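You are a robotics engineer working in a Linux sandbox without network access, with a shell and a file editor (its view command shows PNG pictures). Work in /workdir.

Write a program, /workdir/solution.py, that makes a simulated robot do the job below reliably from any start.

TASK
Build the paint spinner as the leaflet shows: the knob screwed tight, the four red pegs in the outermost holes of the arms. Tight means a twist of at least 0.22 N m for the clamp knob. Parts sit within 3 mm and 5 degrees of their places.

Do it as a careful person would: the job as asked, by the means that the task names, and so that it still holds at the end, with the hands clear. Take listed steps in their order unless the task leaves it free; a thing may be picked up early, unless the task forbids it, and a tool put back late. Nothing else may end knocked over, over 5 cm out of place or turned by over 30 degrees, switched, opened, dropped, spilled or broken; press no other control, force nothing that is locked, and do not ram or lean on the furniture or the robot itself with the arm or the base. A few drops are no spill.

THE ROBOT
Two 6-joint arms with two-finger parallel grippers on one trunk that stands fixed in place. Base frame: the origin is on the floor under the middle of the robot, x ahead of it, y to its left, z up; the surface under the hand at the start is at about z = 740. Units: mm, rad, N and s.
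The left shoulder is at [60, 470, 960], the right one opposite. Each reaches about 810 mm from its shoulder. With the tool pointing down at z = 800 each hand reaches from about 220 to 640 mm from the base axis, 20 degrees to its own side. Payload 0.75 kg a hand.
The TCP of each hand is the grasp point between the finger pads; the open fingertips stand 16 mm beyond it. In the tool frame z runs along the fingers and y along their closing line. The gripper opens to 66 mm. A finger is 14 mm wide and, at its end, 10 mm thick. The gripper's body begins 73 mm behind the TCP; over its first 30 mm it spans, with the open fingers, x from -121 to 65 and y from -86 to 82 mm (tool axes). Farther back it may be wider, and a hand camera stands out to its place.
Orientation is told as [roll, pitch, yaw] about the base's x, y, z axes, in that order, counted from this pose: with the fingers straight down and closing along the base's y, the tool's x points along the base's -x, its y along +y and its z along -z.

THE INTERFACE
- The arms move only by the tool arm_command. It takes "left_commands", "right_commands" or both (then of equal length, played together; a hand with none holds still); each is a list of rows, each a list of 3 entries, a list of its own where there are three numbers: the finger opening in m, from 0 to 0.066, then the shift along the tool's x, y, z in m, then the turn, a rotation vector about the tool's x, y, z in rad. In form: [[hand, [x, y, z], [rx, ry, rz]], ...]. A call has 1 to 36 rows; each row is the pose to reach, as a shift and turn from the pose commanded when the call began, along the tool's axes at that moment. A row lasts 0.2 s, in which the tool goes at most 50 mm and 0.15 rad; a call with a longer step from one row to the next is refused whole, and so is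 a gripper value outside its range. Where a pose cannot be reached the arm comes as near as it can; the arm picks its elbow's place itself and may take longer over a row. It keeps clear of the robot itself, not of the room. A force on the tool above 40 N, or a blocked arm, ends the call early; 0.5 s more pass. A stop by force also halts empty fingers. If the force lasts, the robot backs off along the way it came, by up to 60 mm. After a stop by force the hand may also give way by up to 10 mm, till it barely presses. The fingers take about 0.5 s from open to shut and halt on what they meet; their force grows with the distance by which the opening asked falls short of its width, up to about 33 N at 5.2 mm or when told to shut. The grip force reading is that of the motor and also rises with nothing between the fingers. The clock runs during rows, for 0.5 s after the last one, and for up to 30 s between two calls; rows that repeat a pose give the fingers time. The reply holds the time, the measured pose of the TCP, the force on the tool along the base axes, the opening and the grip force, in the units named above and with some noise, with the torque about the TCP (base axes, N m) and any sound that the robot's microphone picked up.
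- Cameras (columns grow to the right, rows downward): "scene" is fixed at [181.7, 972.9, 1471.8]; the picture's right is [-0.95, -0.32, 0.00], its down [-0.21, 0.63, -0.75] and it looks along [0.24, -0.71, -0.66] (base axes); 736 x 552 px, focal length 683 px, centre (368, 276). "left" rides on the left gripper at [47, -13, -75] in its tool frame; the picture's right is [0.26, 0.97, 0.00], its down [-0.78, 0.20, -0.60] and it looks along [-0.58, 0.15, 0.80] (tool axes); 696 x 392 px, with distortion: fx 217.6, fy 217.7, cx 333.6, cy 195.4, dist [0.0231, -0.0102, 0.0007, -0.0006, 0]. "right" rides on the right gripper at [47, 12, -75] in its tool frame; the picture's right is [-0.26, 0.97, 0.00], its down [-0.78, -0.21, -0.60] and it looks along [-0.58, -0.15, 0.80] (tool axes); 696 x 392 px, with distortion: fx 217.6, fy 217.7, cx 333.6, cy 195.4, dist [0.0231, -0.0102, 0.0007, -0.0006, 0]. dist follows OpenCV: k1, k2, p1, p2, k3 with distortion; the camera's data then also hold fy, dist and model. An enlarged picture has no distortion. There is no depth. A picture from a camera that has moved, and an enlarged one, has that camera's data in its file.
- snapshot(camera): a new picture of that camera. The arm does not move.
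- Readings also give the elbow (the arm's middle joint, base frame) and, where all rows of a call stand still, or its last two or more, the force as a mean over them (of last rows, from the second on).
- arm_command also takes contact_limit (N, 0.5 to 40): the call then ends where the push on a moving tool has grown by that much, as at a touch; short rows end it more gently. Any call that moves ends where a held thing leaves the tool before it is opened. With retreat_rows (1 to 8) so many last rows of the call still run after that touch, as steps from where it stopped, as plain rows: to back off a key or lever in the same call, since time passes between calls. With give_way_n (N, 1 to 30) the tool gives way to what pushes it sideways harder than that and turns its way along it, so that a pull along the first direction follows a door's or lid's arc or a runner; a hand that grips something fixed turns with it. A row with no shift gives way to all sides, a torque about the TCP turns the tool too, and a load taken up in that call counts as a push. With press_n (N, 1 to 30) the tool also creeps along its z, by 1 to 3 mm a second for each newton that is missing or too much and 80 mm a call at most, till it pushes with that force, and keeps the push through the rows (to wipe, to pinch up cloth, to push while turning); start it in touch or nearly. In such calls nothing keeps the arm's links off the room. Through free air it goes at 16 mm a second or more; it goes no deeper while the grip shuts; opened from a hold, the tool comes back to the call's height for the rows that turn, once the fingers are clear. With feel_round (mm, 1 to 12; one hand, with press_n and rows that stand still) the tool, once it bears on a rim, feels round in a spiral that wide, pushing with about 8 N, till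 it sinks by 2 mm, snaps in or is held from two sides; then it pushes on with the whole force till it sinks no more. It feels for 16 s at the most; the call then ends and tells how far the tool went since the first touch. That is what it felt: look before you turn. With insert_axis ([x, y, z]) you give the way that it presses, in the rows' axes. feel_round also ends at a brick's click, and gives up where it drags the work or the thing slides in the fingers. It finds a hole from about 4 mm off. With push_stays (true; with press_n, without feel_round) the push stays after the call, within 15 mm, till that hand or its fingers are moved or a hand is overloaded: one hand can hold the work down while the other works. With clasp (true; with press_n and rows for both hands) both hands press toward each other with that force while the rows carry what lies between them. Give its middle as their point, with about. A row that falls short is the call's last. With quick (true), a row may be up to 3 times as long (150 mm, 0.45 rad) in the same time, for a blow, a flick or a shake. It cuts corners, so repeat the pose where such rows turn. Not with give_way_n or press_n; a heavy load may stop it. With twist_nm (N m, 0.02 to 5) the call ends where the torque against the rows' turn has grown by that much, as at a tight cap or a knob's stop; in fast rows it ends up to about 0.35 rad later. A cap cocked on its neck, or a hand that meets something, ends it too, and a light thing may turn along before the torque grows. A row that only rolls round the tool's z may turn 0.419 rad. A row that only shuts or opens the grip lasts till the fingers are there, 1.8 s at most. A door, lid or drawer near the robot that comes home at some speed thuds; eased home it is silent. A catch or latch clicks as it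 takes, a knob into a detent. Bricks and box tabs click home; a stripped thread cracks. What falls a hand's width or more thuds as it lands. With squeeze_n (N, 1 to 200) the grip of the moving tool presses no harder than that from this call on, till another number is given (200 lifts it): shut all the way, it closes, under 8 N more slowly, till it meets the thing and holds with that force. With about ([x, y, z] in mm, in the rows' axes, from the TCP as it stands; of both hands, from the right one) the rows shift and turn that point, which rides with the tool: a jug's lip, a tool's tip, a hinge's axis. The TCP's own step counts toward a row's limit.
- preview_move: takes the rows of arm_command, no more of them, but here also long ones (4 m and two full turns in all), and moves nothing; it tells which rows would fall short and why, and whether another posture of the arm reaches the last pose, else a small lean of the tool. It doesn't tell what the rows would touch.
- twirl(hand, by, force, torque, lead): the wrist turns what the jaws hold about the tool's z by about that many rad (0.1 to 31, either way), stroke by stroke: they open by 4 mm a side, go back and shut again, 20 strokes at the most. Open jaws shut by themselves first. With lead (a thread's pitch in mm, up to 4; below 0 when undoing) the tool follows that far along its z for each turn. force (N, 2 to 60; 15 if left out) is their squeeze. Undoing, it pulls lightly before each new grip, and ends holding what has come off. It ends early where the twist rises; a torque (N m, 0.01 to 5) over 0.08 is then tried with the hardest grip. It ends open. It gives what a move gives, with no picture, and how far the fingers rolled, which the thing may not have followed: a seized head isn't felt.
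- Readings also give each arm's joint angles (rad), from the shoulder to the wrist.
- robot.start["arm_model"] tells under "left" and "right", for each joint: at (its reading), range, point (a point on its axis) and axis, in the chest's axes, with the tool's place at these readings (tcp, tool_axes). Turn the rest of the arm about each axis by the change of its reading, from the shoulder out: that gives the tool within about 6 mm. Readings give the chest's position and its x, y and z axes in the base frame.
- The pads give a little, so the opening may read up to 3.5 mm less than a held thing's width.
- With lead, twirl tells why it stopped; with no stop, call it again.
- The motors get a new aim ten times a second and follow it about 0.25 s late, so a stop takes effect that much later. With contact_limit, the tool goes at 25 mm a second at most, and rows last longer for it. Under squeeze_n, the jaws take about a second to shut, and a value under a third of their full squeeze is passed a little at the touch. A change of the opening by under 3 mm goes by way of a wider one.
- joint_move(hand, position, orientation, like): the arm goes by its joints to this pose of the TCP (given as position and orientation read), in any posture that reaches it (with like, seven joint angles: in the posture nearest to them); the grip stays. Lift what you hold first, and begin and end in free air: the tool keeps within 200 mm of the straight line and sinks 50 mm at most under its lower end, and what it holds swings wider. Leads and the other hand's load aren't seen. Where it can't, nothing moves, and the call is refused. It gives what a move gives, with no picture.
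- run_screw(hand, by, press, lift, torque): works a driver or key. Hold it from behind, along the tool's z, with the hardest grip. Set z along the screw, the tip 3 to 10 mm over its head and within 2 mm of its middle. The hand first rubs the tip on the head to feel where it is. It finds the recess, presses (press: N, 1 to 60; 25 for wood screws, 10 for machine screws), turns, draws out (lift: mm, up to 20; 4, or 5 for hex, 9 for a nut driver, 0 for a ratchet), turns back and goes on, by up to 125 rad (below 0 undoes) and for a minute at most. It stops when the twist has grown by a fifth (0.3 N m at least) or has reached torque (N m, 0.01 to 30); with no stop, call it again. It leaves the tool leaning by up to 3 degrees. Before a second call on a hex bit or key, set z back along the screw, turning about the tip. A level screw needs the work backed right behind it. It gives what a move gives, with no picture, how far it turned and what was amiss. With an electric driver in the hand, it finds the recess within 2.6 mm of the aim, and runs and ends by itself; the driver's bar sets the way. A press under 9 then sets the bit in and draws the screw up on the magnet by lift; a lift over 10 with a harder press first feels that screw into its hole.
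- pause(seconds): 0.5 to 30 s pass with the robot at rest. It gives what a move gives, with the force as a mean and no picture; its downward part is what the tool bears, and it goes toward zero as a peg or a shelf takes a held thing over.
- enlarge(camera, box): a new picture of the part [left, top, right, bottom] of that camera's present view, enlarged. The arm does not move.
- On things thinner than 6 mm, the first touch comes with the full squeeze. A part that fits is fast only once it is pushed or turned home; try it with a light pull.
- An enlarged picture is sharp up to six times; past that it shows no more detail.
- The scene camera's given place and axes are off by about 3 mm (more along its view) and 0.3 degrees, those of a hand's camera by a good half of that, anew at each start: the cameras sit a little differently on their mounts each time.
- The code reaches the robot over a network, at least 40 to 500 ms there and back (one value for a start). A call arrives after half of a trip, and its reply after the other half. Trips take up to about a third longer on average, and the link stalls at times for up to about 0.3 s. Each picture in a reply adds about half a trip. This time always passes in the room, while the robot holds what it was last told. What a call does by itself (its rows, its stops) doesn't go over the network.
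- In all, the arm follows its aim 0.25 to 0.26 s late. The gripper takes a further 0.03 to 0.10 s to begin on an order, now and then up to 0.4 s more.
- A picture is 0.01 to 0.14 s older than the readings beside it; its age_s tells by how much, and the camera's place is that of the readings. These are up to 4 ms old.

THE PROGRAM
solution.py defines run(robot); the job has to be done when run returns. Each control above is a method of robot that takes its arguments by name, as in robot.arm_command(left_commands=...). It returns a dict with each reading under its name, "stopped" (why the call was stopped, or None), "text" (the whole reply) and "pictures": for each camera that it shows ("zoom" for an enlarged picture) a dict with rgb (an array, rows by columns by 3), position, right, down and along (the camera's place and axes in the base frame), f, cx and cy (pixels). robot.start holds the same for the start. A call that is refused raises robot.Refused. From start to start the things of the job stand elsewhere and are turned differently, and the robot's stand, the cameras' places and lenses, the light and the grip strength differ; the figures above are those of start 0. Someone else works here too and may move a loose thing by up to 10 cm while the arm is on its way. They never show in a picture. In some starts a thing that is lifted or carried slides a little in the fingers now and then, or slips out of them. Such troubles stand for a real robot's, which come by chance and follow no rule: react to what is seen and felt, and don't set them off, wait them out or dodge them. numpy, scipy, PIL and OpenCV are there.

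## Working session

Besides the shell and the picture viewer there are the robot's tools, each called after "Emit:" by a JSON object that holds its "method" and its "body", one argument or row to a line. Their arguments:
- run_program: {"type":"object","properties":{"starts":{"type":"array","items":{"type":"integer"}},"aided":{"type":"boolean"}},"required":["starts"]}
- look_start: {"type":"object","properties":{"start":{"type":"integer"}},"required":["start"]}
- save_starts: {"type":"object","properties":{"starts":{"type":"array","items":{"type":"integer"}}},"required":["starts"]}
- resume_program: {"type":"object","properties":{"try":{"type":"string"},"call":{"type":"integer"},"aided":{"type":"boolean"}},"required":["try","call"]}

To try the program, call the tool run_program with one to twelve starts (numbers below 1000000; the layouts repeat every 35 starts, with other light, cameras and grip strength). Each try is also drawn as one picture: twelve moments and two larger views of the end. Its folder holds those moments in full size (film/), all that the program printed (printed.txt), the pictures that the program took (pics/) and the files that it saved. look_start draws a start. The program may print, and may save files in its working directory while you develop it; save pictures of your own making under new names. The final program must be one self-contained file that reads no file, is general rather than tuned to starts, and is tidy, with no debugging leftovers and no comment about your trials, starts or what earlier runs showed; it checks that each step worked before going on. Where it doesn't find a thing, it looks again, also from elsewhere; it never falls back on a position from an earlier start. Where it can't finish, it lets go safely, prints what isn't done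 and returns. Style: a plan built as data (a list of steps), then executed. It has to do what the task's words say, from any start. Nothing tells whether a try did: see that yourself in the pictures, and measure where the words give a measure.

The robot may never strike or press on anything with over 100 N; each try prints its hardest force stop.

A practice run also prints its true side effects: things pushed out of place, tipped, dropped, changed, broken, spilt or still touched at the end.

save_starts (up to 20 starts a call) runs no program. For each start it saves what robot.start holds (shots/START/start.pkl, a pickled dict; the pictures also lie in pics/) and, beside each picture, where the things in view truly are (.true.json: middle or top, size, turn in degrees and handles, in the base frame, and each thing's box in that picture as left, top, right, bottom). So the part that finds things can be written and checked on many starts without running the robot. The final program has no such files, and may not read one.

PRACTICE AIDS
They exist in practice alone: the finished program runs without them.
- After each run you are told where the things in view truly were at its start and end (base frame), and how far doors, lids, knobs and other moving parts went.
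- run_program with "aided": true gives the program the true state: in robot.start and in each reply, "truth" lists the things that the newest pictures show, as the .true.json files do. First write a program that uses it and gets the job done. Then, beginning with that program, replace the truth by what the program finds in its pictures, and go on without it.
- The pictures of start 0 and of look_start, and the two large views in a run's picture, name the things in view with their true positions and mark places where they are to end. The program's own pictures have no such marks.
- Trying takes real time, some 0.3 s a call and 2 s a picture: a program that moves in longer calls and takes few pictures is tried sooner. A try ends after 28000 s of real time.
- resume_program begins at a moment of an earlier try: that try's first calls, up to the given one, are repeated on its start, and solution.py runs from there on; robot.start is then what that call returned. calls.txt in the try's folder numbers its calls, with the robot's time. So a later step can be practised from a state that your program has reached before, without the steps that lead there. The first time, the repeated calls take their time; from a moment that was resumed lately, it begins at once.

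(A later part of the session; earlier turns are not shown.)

View /workdir/tmp/a.png

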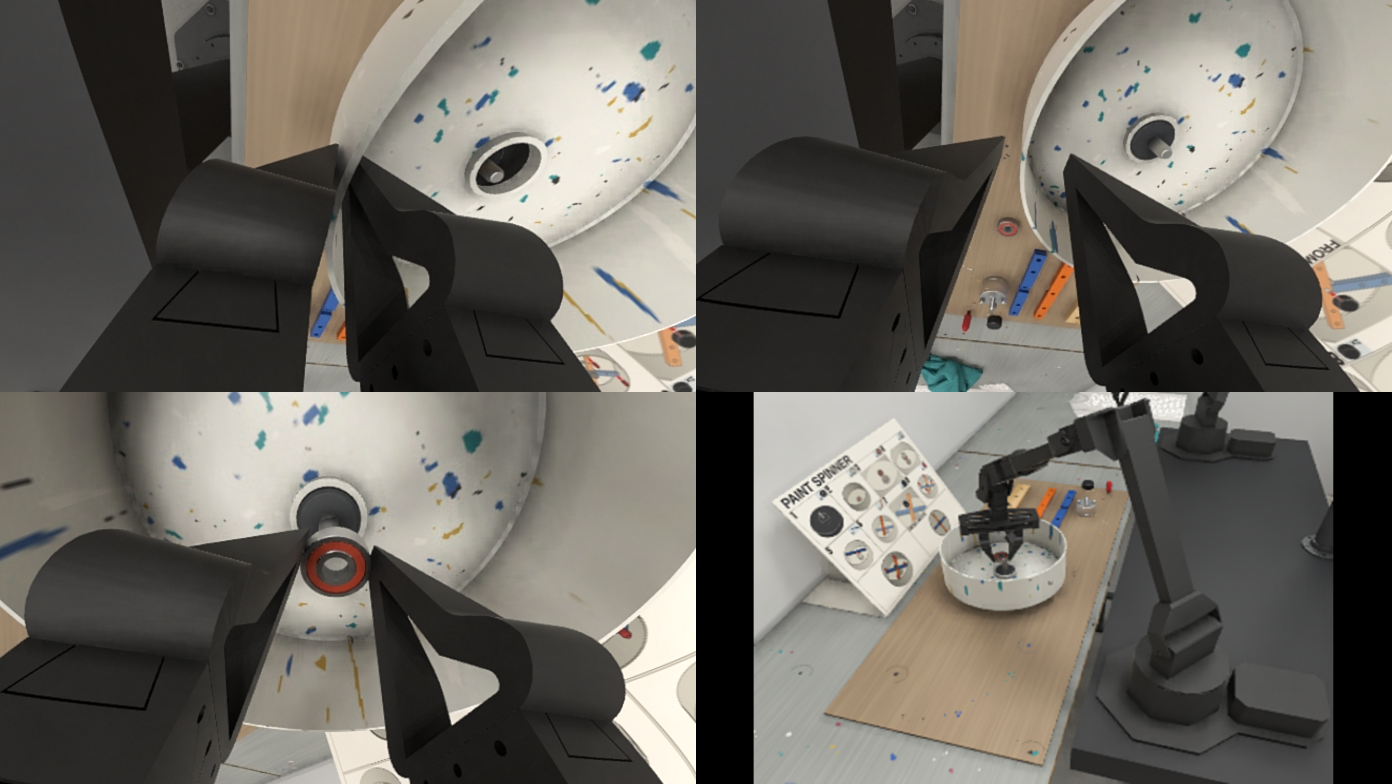

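```bash
cd /workdir
mkdir -p src; cat > src/a_geometry.py <<'E'
"""Builds the paint spinner: foot, bowl, bearing, hub, two arms, knob and four pegs.

The hands first calibrate their joints and cameras from pictures of the bench.  Every part is
then found by fitting its edges, measured again in the fingers and checked after it is set.
Lengths are in mm, angles in rad; a pose is a 4 x 4 matrix.
"""
import itertools

import cv2
import numpy as np
from scipy import sparse
from scipy.optimize import least_squares
from scipy.spatial.transform import Rotation

BOARD_Z = 746.0
TABLE_Z = 740.0
UP = np.array([0.0, 0.0, 1.0])
FINGERS_DOWN = np.diag([-1.0, 1.0, -1.0])


class Trouble(Exception):
    """A step did not work out."""


# ---------------------------------------------------------------- geometry

def pose(R=np.eye(3), p=(0, 0, 0)):
    T = np.eye(4)
    T[:3, :3], T[:3, 3] = R, p
    return T


def inv(T):
    return pose(T[:3, :3].T, -T[:3, :3].T @ T[:3, 3])


def apply(T, points):
    return np.asarray(points, float) @ T[:3, :3].T + T[:3, 3]


def rot(vector):
    return cv2.Rodrigues(np.array(vector, float))[0]


def rotvec(R):
    return Rotation.from_matrix(R[:3, :3]).as_rotvec()


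def rot_y(a):
    c, s = np.cos(a), np.sin(a)
    return np.array([[c, 0, s], [0, 1, 0], [-s, 0, c]])


def rot_z(a):
    c, s = np.cos(a), np.sin(a)
    return np.array([[c, -s, 0], [s, c, 0], [0, 0, 1]])


def norm(v):
    return float(np.linalg.norm(v))


def unit(v):
    return np.asarray(v, float) / (norm(v) + 1e-12)


def wrap(a, period=2 * np.pi):
    return (a + period / 2) % period - period / 2


def heading(v):
    return float(np.arctan2(v[1], v[0]))


def angle(a, b):
    return float(np.arccos(np.clip(unit(a) @ unit(b), -1, 1)))


def swing(a, b):
    """The smallest rotation that takes direction a to direction b."""
    return rot(unit(np.cross(a, b)) * angle(a, b))


def shifted(T, d):
    return pose(T[:3, :3], T[:3, 3] + d)


def nudged(T, x):
    """T after a small shift x[:3] and turn x[3:] in its own axes."""
    return T @ pose(rot(x[3:6]), x[:3])


def upright(x, y, z, yaw=0.0):
    return pose(rot_z(yaw), (x, y, z))


def tool_pose(p, yaw=0.0, lean=0.0):
    """Fingers down, then leaning so that they point ahead along the heading yaw."""
    return pose(rot_z(yaw) @ rot_y(-lean) @ FINGERS_DOWN, p)
E
cat > src/b_arm.py <<'E'


# ---------------------------------------------------------------- arms

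SHOULDER = {"left": np.array([60.0, 470, 960]), "right": np.array([60.0, -470, 960])}
ELBOW = np.array([59.55, 0, 300])
FOREARM = 300.0
HAND = 199.7
JOINT_LOW = np.array([-3.0, -1.75, 0.33, -1.5, 0.2, -2.95])
JOINT_HIGH = np.array([3.0, 1.2, 3.0, 1.5, 2.12, 2.95])
DEAD_BAND = np.array([1.8, 15.0, 4.5, 1.5, 3.0, 3.0]) * 1e-3
USUAL_SAG = np.array([0.0, 14.0, 5.0, 0.0, -1.5, 0.0]) * 1e-3
WIDE_OPEN = 66.0


def forward(side, q):
    R = rot_z(q[0]) @ rot_y(q[1])
    p = SHOULDER[side] + R @ ELBOW
    R = R @ rot_y(q[2])
    p = p + R[:, 2] * FOREARM
    R = R @ rot_z(q[3]) @ rot_y(q[4]) @ rot_z(q[5])
    return pose(R, p + R[:, 2] * HAND)


def inverse(side, T):
    """Joint angles for a tool pose, elbow up; out of reach, the elbow comes out straight."""
    wrist = T[:3, 3] - HAND * T[:3, 2] - SHOULDER[side]
    upper, kink = norm(ELBOW), np.arctan2(ELBOW[0], ELBOW[2])
    bend = np.arccos(np.clip((wrist @ wrist - upper ** 2 - FOREARM ** 2) / (2 * upper * FOREARM), -1, 1))
    lift = (np.arctan2(np.hypot(wrist[0], wrist[1]), wrist[2])
            - np.arctan2(FOREARM * np.sin(bend), upper + FOREARM * np.cos(bend)))
    M = (rot_z(heading(wrist)) @ rot_y(lift + bend)).T @ T[:3, :3]
    return np.array([heading(wrist), lift - kink, bend + kink, np.arctan2(M[1, 2], M[0, 2]),
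                     np.arccos(np.clip(M[2, 2], -1, 1)), np.arctan2(M[2, 1], -M[2, 0])])


def read_pose(reply, side):
    R = Rotation.from_euler("xyz", reply[side + "_orientation"]).as_matrix() @ FINGERS_DOWN
    return pose(R, reply[side + "_position"])


class Arm:
    """One arm, moved in true poses: joint offsets, sag and friction are made up for."""

    def __init__(self, robot, side):
        self.robot, self.side = robot, side
        self.sign = 1 if side == "left" else -1
        self.offsets = np.zeros(6)
        self.given_mount = inv(read_pose(robot.start, side)) @ camera_pose(robot.start["pictures"][side])
        self.mount = self.given_mount
        self.opening = WIDE_OPEN
        self.read(robot.start)
        self.command = self.q.copy()
        self.lead = np.zeros(6)
        self.slack = np.zeros(6)

    def read(self, reply):
        self.q = inverse(self.side, read_pose(reply, self.side))
        self.width = reply[self.side + "_opening"]
        self.force = np.array(reply.get(self.side + "_mean force", reply[self.side + "_contact_force"]))
        self.stopped = reply["stopped"]
        self.reply = reply

    @property
    def T(self):
        return forward(self.side, self.q + self.offsets)

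    def joints(self, T):
        return inverse(self.side, T) - self.offsets

    def reaches(self, T, margin=0.0):
        q = self.joints(T)
        return bool(np.all(q > JOINT_LOW + margin) and np.all(q < JOINT_HIGH - margin))

    def send(self, rows, **options):
        self.read(self.robot.arm_command(**{self.side + "_commands": rows}, **options))
        if self.stopped:
            self.take_up()

    def take_up(self):
        """Notes that the robot has made the measured pose the commanded one."""
        self.command = self.q.copy()
        self.lead = -USUAL_SAG
        self.slack = np.clip(USUAL_SAG, -DEAD_BAND, DEAD_BAND)

    def follow(self, path, free=True):
        """Runs along true poses, a row each.  In free air it learns how the joints trail."""
        for first in range(0, len(path), 34):
            base, start, rows = inv(forward(self.side, self.command)), self.q, []
            q, slack = self.q, self.slack
            for T in path[first:first + 34]:
                step = self.joints(T) - q
                q = q + step
                slack = np.clip(slack + step * DEAD_BAND / 0.002, -DEAD_BAND, DEAD_BAND)
                self.command = q + self.lead + slack
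                D = base @ forward(self.side, self.command)
                rows.append([self.opening / 1000, list(D[:3, 3] / 1000), list(rotvec(D))])
            self.send(rows + rows[-1:])
            if self.stopped:
                return False
            self.slack = slack
            if free:
                moved = (abs(self.q - start) > 0.003) & (np.sign(step) == np.sign(self.q - start))
                self.lead = self.lead + np.where(moved, 0.6 * (self.command - self.q - slack - self.lead), 0)
                rest = self.command - self.q - self.lead
                self.slack = np.clip(rest, -DEAD_BAND, DEAD_BAND)
                self.lead = self.lead + 0.6 * (rest - self.slack)
        return True

    def line(self, goal, speed):
        """Poses on the straight way to goal, eased at both ends; speed is in mm a row."""
        start = self.T
        q0, q1 = inverse(self.side, start), inverse(self.side, goal)
        turn = max(norm(rotvec(inv(start) @ goal)), abs(q1[5] - q0[5]))
        rows = max(norm(goal[:3, 3] - start[:3, 3]) / speed, turn / min(0.1, speed * 0.005))
        count = int(np.ceil(rows)) + (2 if rows > 2 else 0) or 1
        pace = np.minimum(np.minimum(np.arange(1, count + 1), np.arange(count, 0, -1)), 3.0)
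        path = []
        for s in np.cumsum(pace) / pace.sum():
            R = start[:3, :3] @ rot(rotvec(inv(start) @ goal) * s)
            if turn > 1.5:
                R = forward(self.side, q0 + s * (q1 - q0))[:3, :3]
            path.append(pose(R, start[:3, 3] + s * (goal[:3, 3] - start[:3, 3])))
        return path

    def move(self, goal, speed=30.0, free=True):
        return self.follow(self.line(goal, speed), free)

    def settle(self, goal, within=0.7, tries=6, speed=8.0):
        """Moves to goal and corrects till the readings agree with it."""
        for _ in range(tries):
            if not self.move(goal, speed):
                return False
            if norm(self.T[:3, 3] - goal[:3, 3]) < within:
                break
        return True

    def fingers(self, opening, **options):
        self.opening = float(np.clip(opening, 0, WIDE_OPEN))
        self.send([[self.opening / 1000, [0, 0, 0], [0, 0, 0]]] * 2, **options)
        return self.width
E
cat > src/c_view.py <<'E'


# ---------------------------------------------------------------- pictures

def camera_pose(picture):
    u, _, v = np.linalg.svd(np.array([picture["right"], picture["down"], picture["along"]]).T)
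    return pose(u @ v, picture["position"])
E
cat > dev/rec.py <<'E'


# ---- dev recorder
import pickle as _pk, traceback as _tb, time as _time
class Recorder:
    def __init__(s,robot): s.r=robot;s.start=robot.start;s.Refused=robot.Refused;s.log=[('start',{},robot.start)];s.n=0;s.truth=robot.start.get('truth')
    def __getattr__(s,name):
        def call(**kw):
            r=getattr(s.r,name)(**kw);s.n+=1;s.log.append((name,kw,r))
            if r.get('truth'): s.truth=r['truth']
            return r
        return call
    def save(s): _pk.dump(s.log,open('log.pkl','wb'))
E
cat > dev/exp_survey.py <<'E'
SURVEY={'left':[(300,560,1000,0,.15),(420,520,1000,0,.5),(400,250,980,-.2,.5),(280,250,1000,.5,.1),(300,60,960,-.9,.1),(430,90,960,-.5,.45),(400,200,940,-1.7,0)],
'right':[(290,-350,1000,0,.15),(430,-330,1000,-.2,.5),(480,-250,950,-1.0,.1),(290,-170,1000,-.3,.15),(430,-90,960,.4,.5),(300,-60,960,.9,.1),(420,-220,940,1.7,0)]}
def run(robot):
    robot=Recorder(robot)
    try:
        A={h:Arm(robot,h) for h in('left','right')}
        for a in A.values(): a.move(tool_pose((260,a.sign*520,1030)))
        robot.snapshot(camera='scene')
        for h,a in A.items():
            for k,(x,y,z,yaw,lean) in enumerate(SURVEY[h]):
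                a.move(tool_pose((x,y,z),yaw,lean));robot.snapshot(camera=h)
                if k in(3,4): robot.enlarge(camera=h,box=[235,100,435,213])
            a.move(tool_pose((260,a.sign*520,1030)))
    finally: robot.save()
E
cat > build.py <<'E'
#!/usr/bin/env python3
"""build.py [dev files...]: concatenates src/*.py (+ dev files) into solution.py; also writes dev/sol.py (src only) for imports"""
import sys,glob
s=''.join(open(f).read() for f in sorted(glob.glob('/workdir/src/*.py')))
open('/workdir/dev/sol.py','w').write(s)
open('/workdir/solution.py','w').write(s+''.join('\n'+open(f).read() for f in sys.argv[1:]))
compile(open('/workdir/solution.py').read(),'solution.py','exec')
E
chmod +x build.py; ./build.py dev/rec.py dev/exp_survey.py
```

```text
(no output)
```

Emit:
{"method": "run_program", "body": {
  "starts": [0,1,2,4,6,14,17,22]
}}

```text
start 0: the program ran to its end; ended at 63 s after 37 calls; force stops 0; side effects: none; picture: runs/010_start0/film.png
truly, at the start (base frame, mm): spinner foot middle [351.0, 153.0, 777.0], turned 6.0 degrees; splash bowl middle [455.0, 456.0, 788.0], turned 16.0 degrees; ball bearing middle [421.0, -148.0, 751.0], turned -161.0 degrees; spinner hub middle [310.0, -215.0, 772.0], turned 97.0 degrees; blue spinner arm middle [468.0, 30.0, 752.0], turned 175.0 degrees; orange spinner arm middle [495.0, -312.0, 752.0], turned -3.0 degrees; carrier peg middle [485.0, 169.0, 766.0], turned 154.0 degrees; carrier peg middle [590.0, -44.0, 766.0], turned -94.0 degrees; carrier peg middle [314.0, -14.0, 766.0], turned 11.0 degrees; carrier peg middle [610.0, 87.0, 766.0], turned -25.0 degrees; clamp knob middle [605.0, -177.0, 755.0], turned 69.0 degrees; spinner board middle [441.0, 133.0, 743.0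], turned -91.0 degrees; peg holder middle [541.0, -159.0, 753.0], turned -91.0 degrees; spinner leaflet middle [747.0, 127.0, 873.0], turned -89.0 degrees
truly, at the end (base frame, mm): spinner foot middle [351.0, 153.0, 777.0], turned 6.0 degrees; splash bowl middle [455.0, 456.0, 788.0], turned 16.0 degrees; ball bearing middle [421.0, -148.0, 751.0], turned -161.0 degrees; spinner hub middle [310.0, -215.0, 772.0], turned 97.0 degrees; blue spinner arm middle [468.0, 30.0, 752.0], turned 175.0 degrees; orange spinner arm middle [495.0, -312.0, 752.0], turned -3.0 degrees; carrier peg middle [485.0, 169.0, 766.0], turned 154.0 degrees; carrier peg middle [590.0, -44.0, 766.0], turned -94.0 degrees; carrier peg middle [314.0, -14.0, 766.0], turned 11.0 degrees; carrier peg middle [610.0, 87.0, 766.0], turned -25.0 degrees; clamp knob middle [605.0, -177.0, 755.0], turned 69.0 degrees; teal t-shirt middle [300.0, -695.0, 762.0]

start 1: the program ran to its end; ended at 70 s after 37 calls; force stops 0; side effects: none; picture: runs/010_start1/film.png
truly, at the start (base frame, mm): spinner foot middle [544.0, 8.0, 777.0], turned -71.0 degrees; splash bowl middle [443.0, 351.0, 788.0], turned 139.0 degrees; ball bearing middle [292.0, 18.0, 751.0], turned -176.0 degrees; spinner hub middle [283.0, -53.0, 772.0], turned 151.0 degrees; blue spinner arm middle [404.0, -86.0, 752.0], turned 88.0 degrees; orange spinner arm middle [487.0, -312.0, 752.0], turned -102.0 degrees; carrier peg middle [281.0, -231.0, 766.0], turned -34.0 degrees; carrier peg middle [370.0, -290.0, 766.0], turned 91.0 degrees; carrier peg middle [621.0, -313.0, 766.0], turned -45.0 degrees; carrier peg middle [563.0, -332.0, 766.0], turned 46.0 degrees; clamp knob middle [683.0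, -190.0, 749.0], turned 27.0 degrees; spinner board middle [448.0, 95.0, 743.0], turned -90.0 degrees; peg holder middle [553.0, -195.0, 753.0], turned -90.0 degrees; spinner leaflet middle [745.0, 95.0, 873.0], turned -90.0 degrees
truly, at the end (base frame, mm): spinner foot middle [544.0, 8.0, 777.0], turned -71.0 degrees; splash bowl middle [443.0, 351.0, 788.0], turned 139.0 degrees; ball bearing middle [292.0, 18.0, 751.0], turned -176.0 degrees; spinner hub middle [283.0, -53.0, 772.0], turned 151.0 degrees; blue spinner arm middle [404.0, -86.0, 752.0], turned 88.0 degrees; orange spinner arm middle [487.0, -312.0, 752.0], turned -102.0 degrees; carrier peg middle [281.0, -231.0, 766.0], turned -34.0 degrees; carrier peg middle [370.0, -290.0, 766.0], turned 91.0 degrees; carrier peg middle [621.0, -313.0, 766.0], turned -45.0 degrees; carrier peg middle [563.0, -332.0, 766.0], turned 46.0 degrees; clamp knob middle [683.0, -190.0, 749.0], turned 27.0 degrees; teal t-shirt middle [300.0, -745.0, 762.0]

start 2: the program ran to its end; ended at 82 s after 37 calls; force stops 0; side effects: none; picture: runs/010_start2/film.png
truly, at the start (base frame, mm): spinner foot middle [461.0, 156.0, 777.0], turned -143.0 degrees; splash bowl middle [404.0, 420.0, 788.0], turned -174.0 degrees; ball bearing middle [580.0, 24.0, 751.0], turned -77.0 degrees; spinner hub middle [323.0, -84.0, 772.0], turned 146.0 degrees; blue spinner arm middle [418.0, -145.0, 752.0], turned -90.0 degrees; orange spinner arm middle [428.0, -314.0, 751.0], turned -10.0 degrees; carrier peg middle [359.0, -214.0, 766.0], turned -136.0 degrees; carrier peg middle [345.0, 72.0, 766.0], turned 126.0 degrees; carrier peg middle [484.0, -33.0, 766.0], turned 62.0 degrees; carrier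 peg middle [272.0, -211.0, 766.0], turned -98.0 degrees; clamp knob middle [468.0, -214.0, 755.0], turned -102.0 degrees; spinner board middle [448.0, 145.0, 743.0], turned -90.0 degrees; peg holder middle [553.0, -145.0, 753.0], turned -90.0 degrees
truly, at the end (base frame, mm): spinner foot middle [461.0, 156.0, 777.0], turned -143.0 degrees; splash bowl middle [404.0, 420.0, 788.0], turned -174.0 degrees; ball bearing middle [580.0, 24.0, 751.0], turned -77.0 degrees; spinner hub middle [323.0, -84.0, 772.0], turned 146.0 degrees; blue spinner arm middle [418.0, -145.0, 752.0], turned -90.0 degrees; orange spinner arm middle [428.0, -314.0, 751.0], turned -10.0 degrees; carrier peg middle [359.0, -214.0, 766.0], turned -136.0 degrees; carrier peg middle [345.0, 72.0, 766.0], turned 126.0 degrees; carrier peg middle [484.0, -33.0, 766.0], turned 62.0 degrees; carrier peg middle [272.0, -211.0, 766.0], turned -98.0 degrees; clamp knob middle [468.0, -214.0, 755.0], turned -102.0 degrees; teal t-shirt middle [300.0, -695.0, 762.0]

start 4: the program ran to its end; ended at 71 s after 37 calls; force stops 0; side effects: none; picture: runs/010_start4/film.png
truly, at the start (base frame, mm): spinner foot middle [413.0, 181.0, 777.0], turned -153.0 degrees; splash bowl middle [426.0, 462.0, 788.0], turned 74.0 degrees; ball bearing middle [305.0, 2.0, 751.0], turned -169.0 degrees; spinner hub middle [312.0, -156.0, 772.0], turned 149.0 degrees; blue spinner arm middle [368.0, -145.0, 752.0], turned -90.0 degrees; orange spinner arm middle [423.0, -145.0, 752.0], turned -90.0 degrees; carrier peg middle [485.0, 68.0, 766.0], turned 117.0 degrees; carrier peg middle [351.0, 57.0, 766.0], turned -164.0 degrees; carrier peg middle [478.0, -21.0, 766.0], turned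 -7.0 degrees; carrier peg middle [274.0, -279.0, 766.0], turned 58.0 degrees; clamp knob middle [335.0, -299.0, 755.0], turned -23.0 degrees; spinner board middle [398.0, 145.0, 743.0], turned -90.0 degrees; spinner leaflet middle [695.0, 145.0, 873.0], turned -90.0 degrees; peg holder middle [503.0, -145.0, 753.0], turned -90.0 degrees
truly, at the end (base frame, mm): spinner foot middle [413.0, 181.0, 777.0], turned -153.0 degrees; splash bowl middle [426.0, 462.0, 788.0], turned 74.0 degrees; ball bearing middle [305.0, 2.0, 751.0], turned -169.0 degrees; spinner hub middle [312.0, -156.0, 772.0], turned 149.0 degrees; blue spinner arm middle [368.0, -145.0, 752.0], turned -90.0 degrees; orange spinner arm middle [423.0, -145.0, 752.0], turned -90.0 degrees; carrier peg middle [485.0, 68.0, 766.0], turned 117.0 degrees; carrier peg middle [351.0, 57.0, 766.0], turned -164.0 degrees; carrier peg middle [478.0, -21.0, 766.0], turned -7.0 degrees; carrier peg middle [274.0, -279.0, 766.0], turned 58.0 degrees; clamp knob middle [335.0, -299.0, 755.0], turned -23.0 degrees; teal t-shirt middle [250.0, -695.0, 762.0]

start 6: the program ran to its end; ended at 73 s after 37 calls; force stops 0; side effects: none; picture: runs/010_start6/film.png
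truly, at the start (base frame, mm): spinner foot middle [534.0, 224.0, 777.0], turned -28.0 degrees; splash bowl middle [557.0, 485.0, 788.0], turned -90.0 degrees; ball bearing middle [340.0, -63.0, 751.0], turned 42.0 degrees; spinner hub middle [672.0, -207.0, 772.0], turned 60.0 degrees; blue spinner arm middle [468.0, -95.0, 752.0], turned -90.0 degrees; orange spinner arm middle [523.0, -95.0, 752.0], turned -90.0 degrees; carrier peg middle [421.0, 2.0, 766.0], turned -3.0 degrees; carrier peg middle [386.0, 176.0, 766.0], turned 103.0 degrees; carrier peg middle [523.0, 72.0, 766.0], turned 134.0 degrees; carrier peg middle [603.0, 109.0, 766.0], turned -90.0 degrees; clamp knob middle [470.0, 63.0, 755.0], turned -77.0 degrees; spinner board middle [498.0, 195.0, 743.0], turned -90.0 degrees; peg holder middle [603.0, -95.0, 753.0], turned -90.0 degrees
truly, at the end (base frame, mm): spinner foot middle [534.0, 224.0, 777.0], turned -28.0 degrees; splash bowl middle [557.0, 485.0, 788.0], turned -90.0 degrees; ball bearing middle [340.0, -63.0, 751.0], turned 42.0 degrees; spinner hub middle [672.0, -207.0, 772.0], turned 60.0 degrees; blue spinner arm middle [468.0, -95.0, 752.0], turned -90.0 degrees; orange spinner arm middle [523.0, -95.0, 752.0], turned -90.0 degrees; carrier peg middle [421.0, 2.0, 766.0], turned -3.0 degrees; carrier peg middle [386.0, 176.0, 766.0], turned 103.0 degrees; carrier peg middle [523.0, 72.0, 766.0], turned 134.0 degrees; carrier peg middle [603.0, 109.0, 766.0], turned -90.0 degrees; clamp knob middle [470.0, 63.0, 755.0], turned -77.0 degrees; teal t-shirt middle [350.0, -645.0, 762.0]

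start 14: the program ran to its end; ended at 62 s after 37 calls; force stops 0; side effects: none; picture: runs/010_start14/film.png
truly, at the start (base frame, mm): spinner foot middle [387.0, 181.0, 777.0], turned 12.0 degrees; splash bowl middle [453.0, 439.0, 788.0], turned 1.0 degrees; ball bearing middle [416.0, -240.0, 751.0], turned 62.0 degrees; spinner hub middle [326.0, -299.0, 771.0], turned -156.0 degrees; blue spinner arm middle [468.0, -145.0, 752.0], turned -90.0 degrees; orange spinner arm middle [549.0, -321.0, 750.0], turned -15.0 degrees; carrier peg middle [546.0, -139.0, 766.0], turned -163.0 degrees; carrier peg middle [536.0, 35.0, 766.0], turned 19.0 degrees; carrier peg middle [339.0, -137.0, 766.0], turned 24.0 degrees; carrier peg middle [665.0, -159.0, 766.0], turned 93.0 degrees; clamp knob middle [400.0, -122.0, 755.0], turned -102.0 degrees; spinner board middle [498.0, 145.0, 743.0], turned -90.0 degrees; peg holder middle [603.0, -145.0, 753.0], turned -90.0 degrees
truly, at the end (base frame, mm): spinner foot middle [387.0, 181.0, 777.0], turned 12.0 degrees; splash bowl middle [453.0, 439.0, 788.0], turned 1.0 degrees; ball bearing middle [416.0, -240.0, 751.0], turned 62.0 degrees; spinner hub middle [326.0, -299.0, 771.0], turned -156.0 degrees; blue spinner arm middle [468.0, -145.0, 752.0], turned -90.0 degrees; orange spinner arm middle [549.0, -321.0, 750.0], turned -15.0 degrees; carrier peg middle [546.0, -139.0, 766.0], turned -163.0 degrees; carrier peg middle [536.0, 35.0, 766.0], turned 19.0 degrees; carrier peg middle [339.0, -137.0, 766.0], turned 24.0 degrees; carrier peg middle [665.0, -159.0, 766.0], turned 93.0 degrees; clamp knob middle [400.0, -122.0, 755.0], turned -102.0 degrees; teal t-shirt middle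 [350.0, -695.0, 762.0]

start 17: the program ran to its end; ended at 64 s after 37 calls; force stops 0; side effects: none; picture: runs/010_start17/film.png
truly, at the start (base frame, mm): spinner foot middle [527.0, 347.0, 777.0], turned -84.0 degrees; splash bowl middle [400.0, 598.0, 788.0], turned 170.0 degrees; ball bearing middle [498.0, 110.0, 751.0], turned 23.0 degrees; spinner hub middle [401.0, 196.0, 772.0], turned 161.0 degrees; blue spinner arm middle [405.0, -47.0, 752.0], turned -90.0 degrees; orange spinner arm middle [669.0, -140.0, 746.0], turned -97.0 degrees; carrier peg middle [472.0, 180.0, 766.0], turned -84.0 degrees; carrier peg middle [344.0, 135.0, 766.0], turned 165.0 degrees; carrier peg middle [573.0, 228.0, 766.0], turned 87.0 degrees; carrier peg middle [469.0, -201.0, 766.0], turned 28.0 degrees; clamp knob middle [371.0, -211.0, 754.0], turned -11.0 degrees; spinner board middle [438.0, 243.0, 743.0], turned -90.0 degrees; peg holder middle [540.0, -48.0, 753.0], turned -90.0 degrees; spinner leaflet middle [739.0, 230.0, 873.0], turned -89.0 degrees
truly, at the end (base frame, mm): spinner foot middle [527.0, 347.0, 777.0], turned -84.0 degrees; splash bowl middle [400.0, 598.0, 788.0], turned 170.0 degrees; ball bearing middle [498.0, 110.0, 751.0], turned 23.0 degrees; spinner hub middle [401.0, 196.0, 772.0], turned 161.0 degrees; blue spinner arm middle [405.0, -47.0, 752.0], turned -90.0 degrees; orange spinner arm middle [669.0, -140.0, 746.0], turned -97.0 degrees; carrier peg middle [472.0, 180.0, 766.0], turned -84.0 degrees; carrier peg middle [344.0, 135.0, 766.0], turned 165.0 degrees; carrier peg middle [573.0, 228.0, 766.0], turned 87.0 degrees; carrier peg middle [469.0, -201.0, 766.0], turned 28.0 degrees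; clamp knob middle [371.0, -211.0, 754.0], turned -11.0 degrees; teal t-shirt middle [300.0, -595.0, 762.0]; spinner board middle [438.0, 243.0, 743.0], turned -90.0 degrees

start 22: the program ran to its end; ended at 74 s after 37 calls; force stops 0; side effects: none; picture: runs/010_start22/film.png
truly, at the start (base frame, mm): spinner foot middle [418.0, 199.0, 777.0], turned 79.0 degrees; splash bowl middle [448.0, 453.0, 788.0], turned -88.0 degrees; ball bearing middle [292.0, 62.0, 751.0], turned 134.0 degrees; spinner hub middle [291.0, -19.0, 772.0], turned -11.0 degrees; blue spinner arm middle [470.0, -222.0, 750.0], turned 164.0 degrees; orange spinner arm middle [444.0, -16.0, 752.0], turned 87.0 degrees; carrier peg middle [358.0, 89.0, 766.0], turned -129.0 degrees; carrier peg middle [565.0, 208.0, 766.0], turned 136.0 degrees; carrier peg middle [321.0, -201.0, 766.0], turned -136.0 degrees; carrier peg middle [592.0, 96.0, 766.0], turned -140.0 degrees; clamp knob middle [271.0, -100.0, 755.0], turned 126.0 degrees; peg holder middle [551.0, -44.0, 753.0], turned -90.0 degrees; spinner board middle [448.0, 247.0, 743.0], turned -90.0 degrees
truly, at the end (base frame, mm): spinner foot middle [418.0, 199.0, 777.0], turned 79.0 degrees; splash bowl middle [448.0, 453.0, 788.0], turned -88.0 degrees; ball bearing middle [292.0, 62.0, 751.0], turned 134.0 degrees; spinner hub middle [291.0, -19.0, 772.0], turned -11.0 degrees; blue spinner arm middle [470.0, -222.0, 750.0], turned 164.0 degrees; orange spinner arm middle [444.0, -16.0, 752.0], turned 87.0 degrees; carrier peg middle [358.0, 89.0, 766.0], turned -129.0 degrees; carrier peg middle [565.0, 208.0, 766.0], turned 136.0 degrees; carrier peg middle [321.0, -201.0, 766.0],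 turned -136.0 degrees; carrier peg middle [592.0, 96.0, 766.0], turned -140.0 degrees; clamp knob middle [271.0, -100.0, 755.0], turned 126.0 degrees; teal t-shirt middle [300.0, -595.0, 762.0]; spinner board middle [448.0, 247.0, 743.0], turned -90.0 degrees
```

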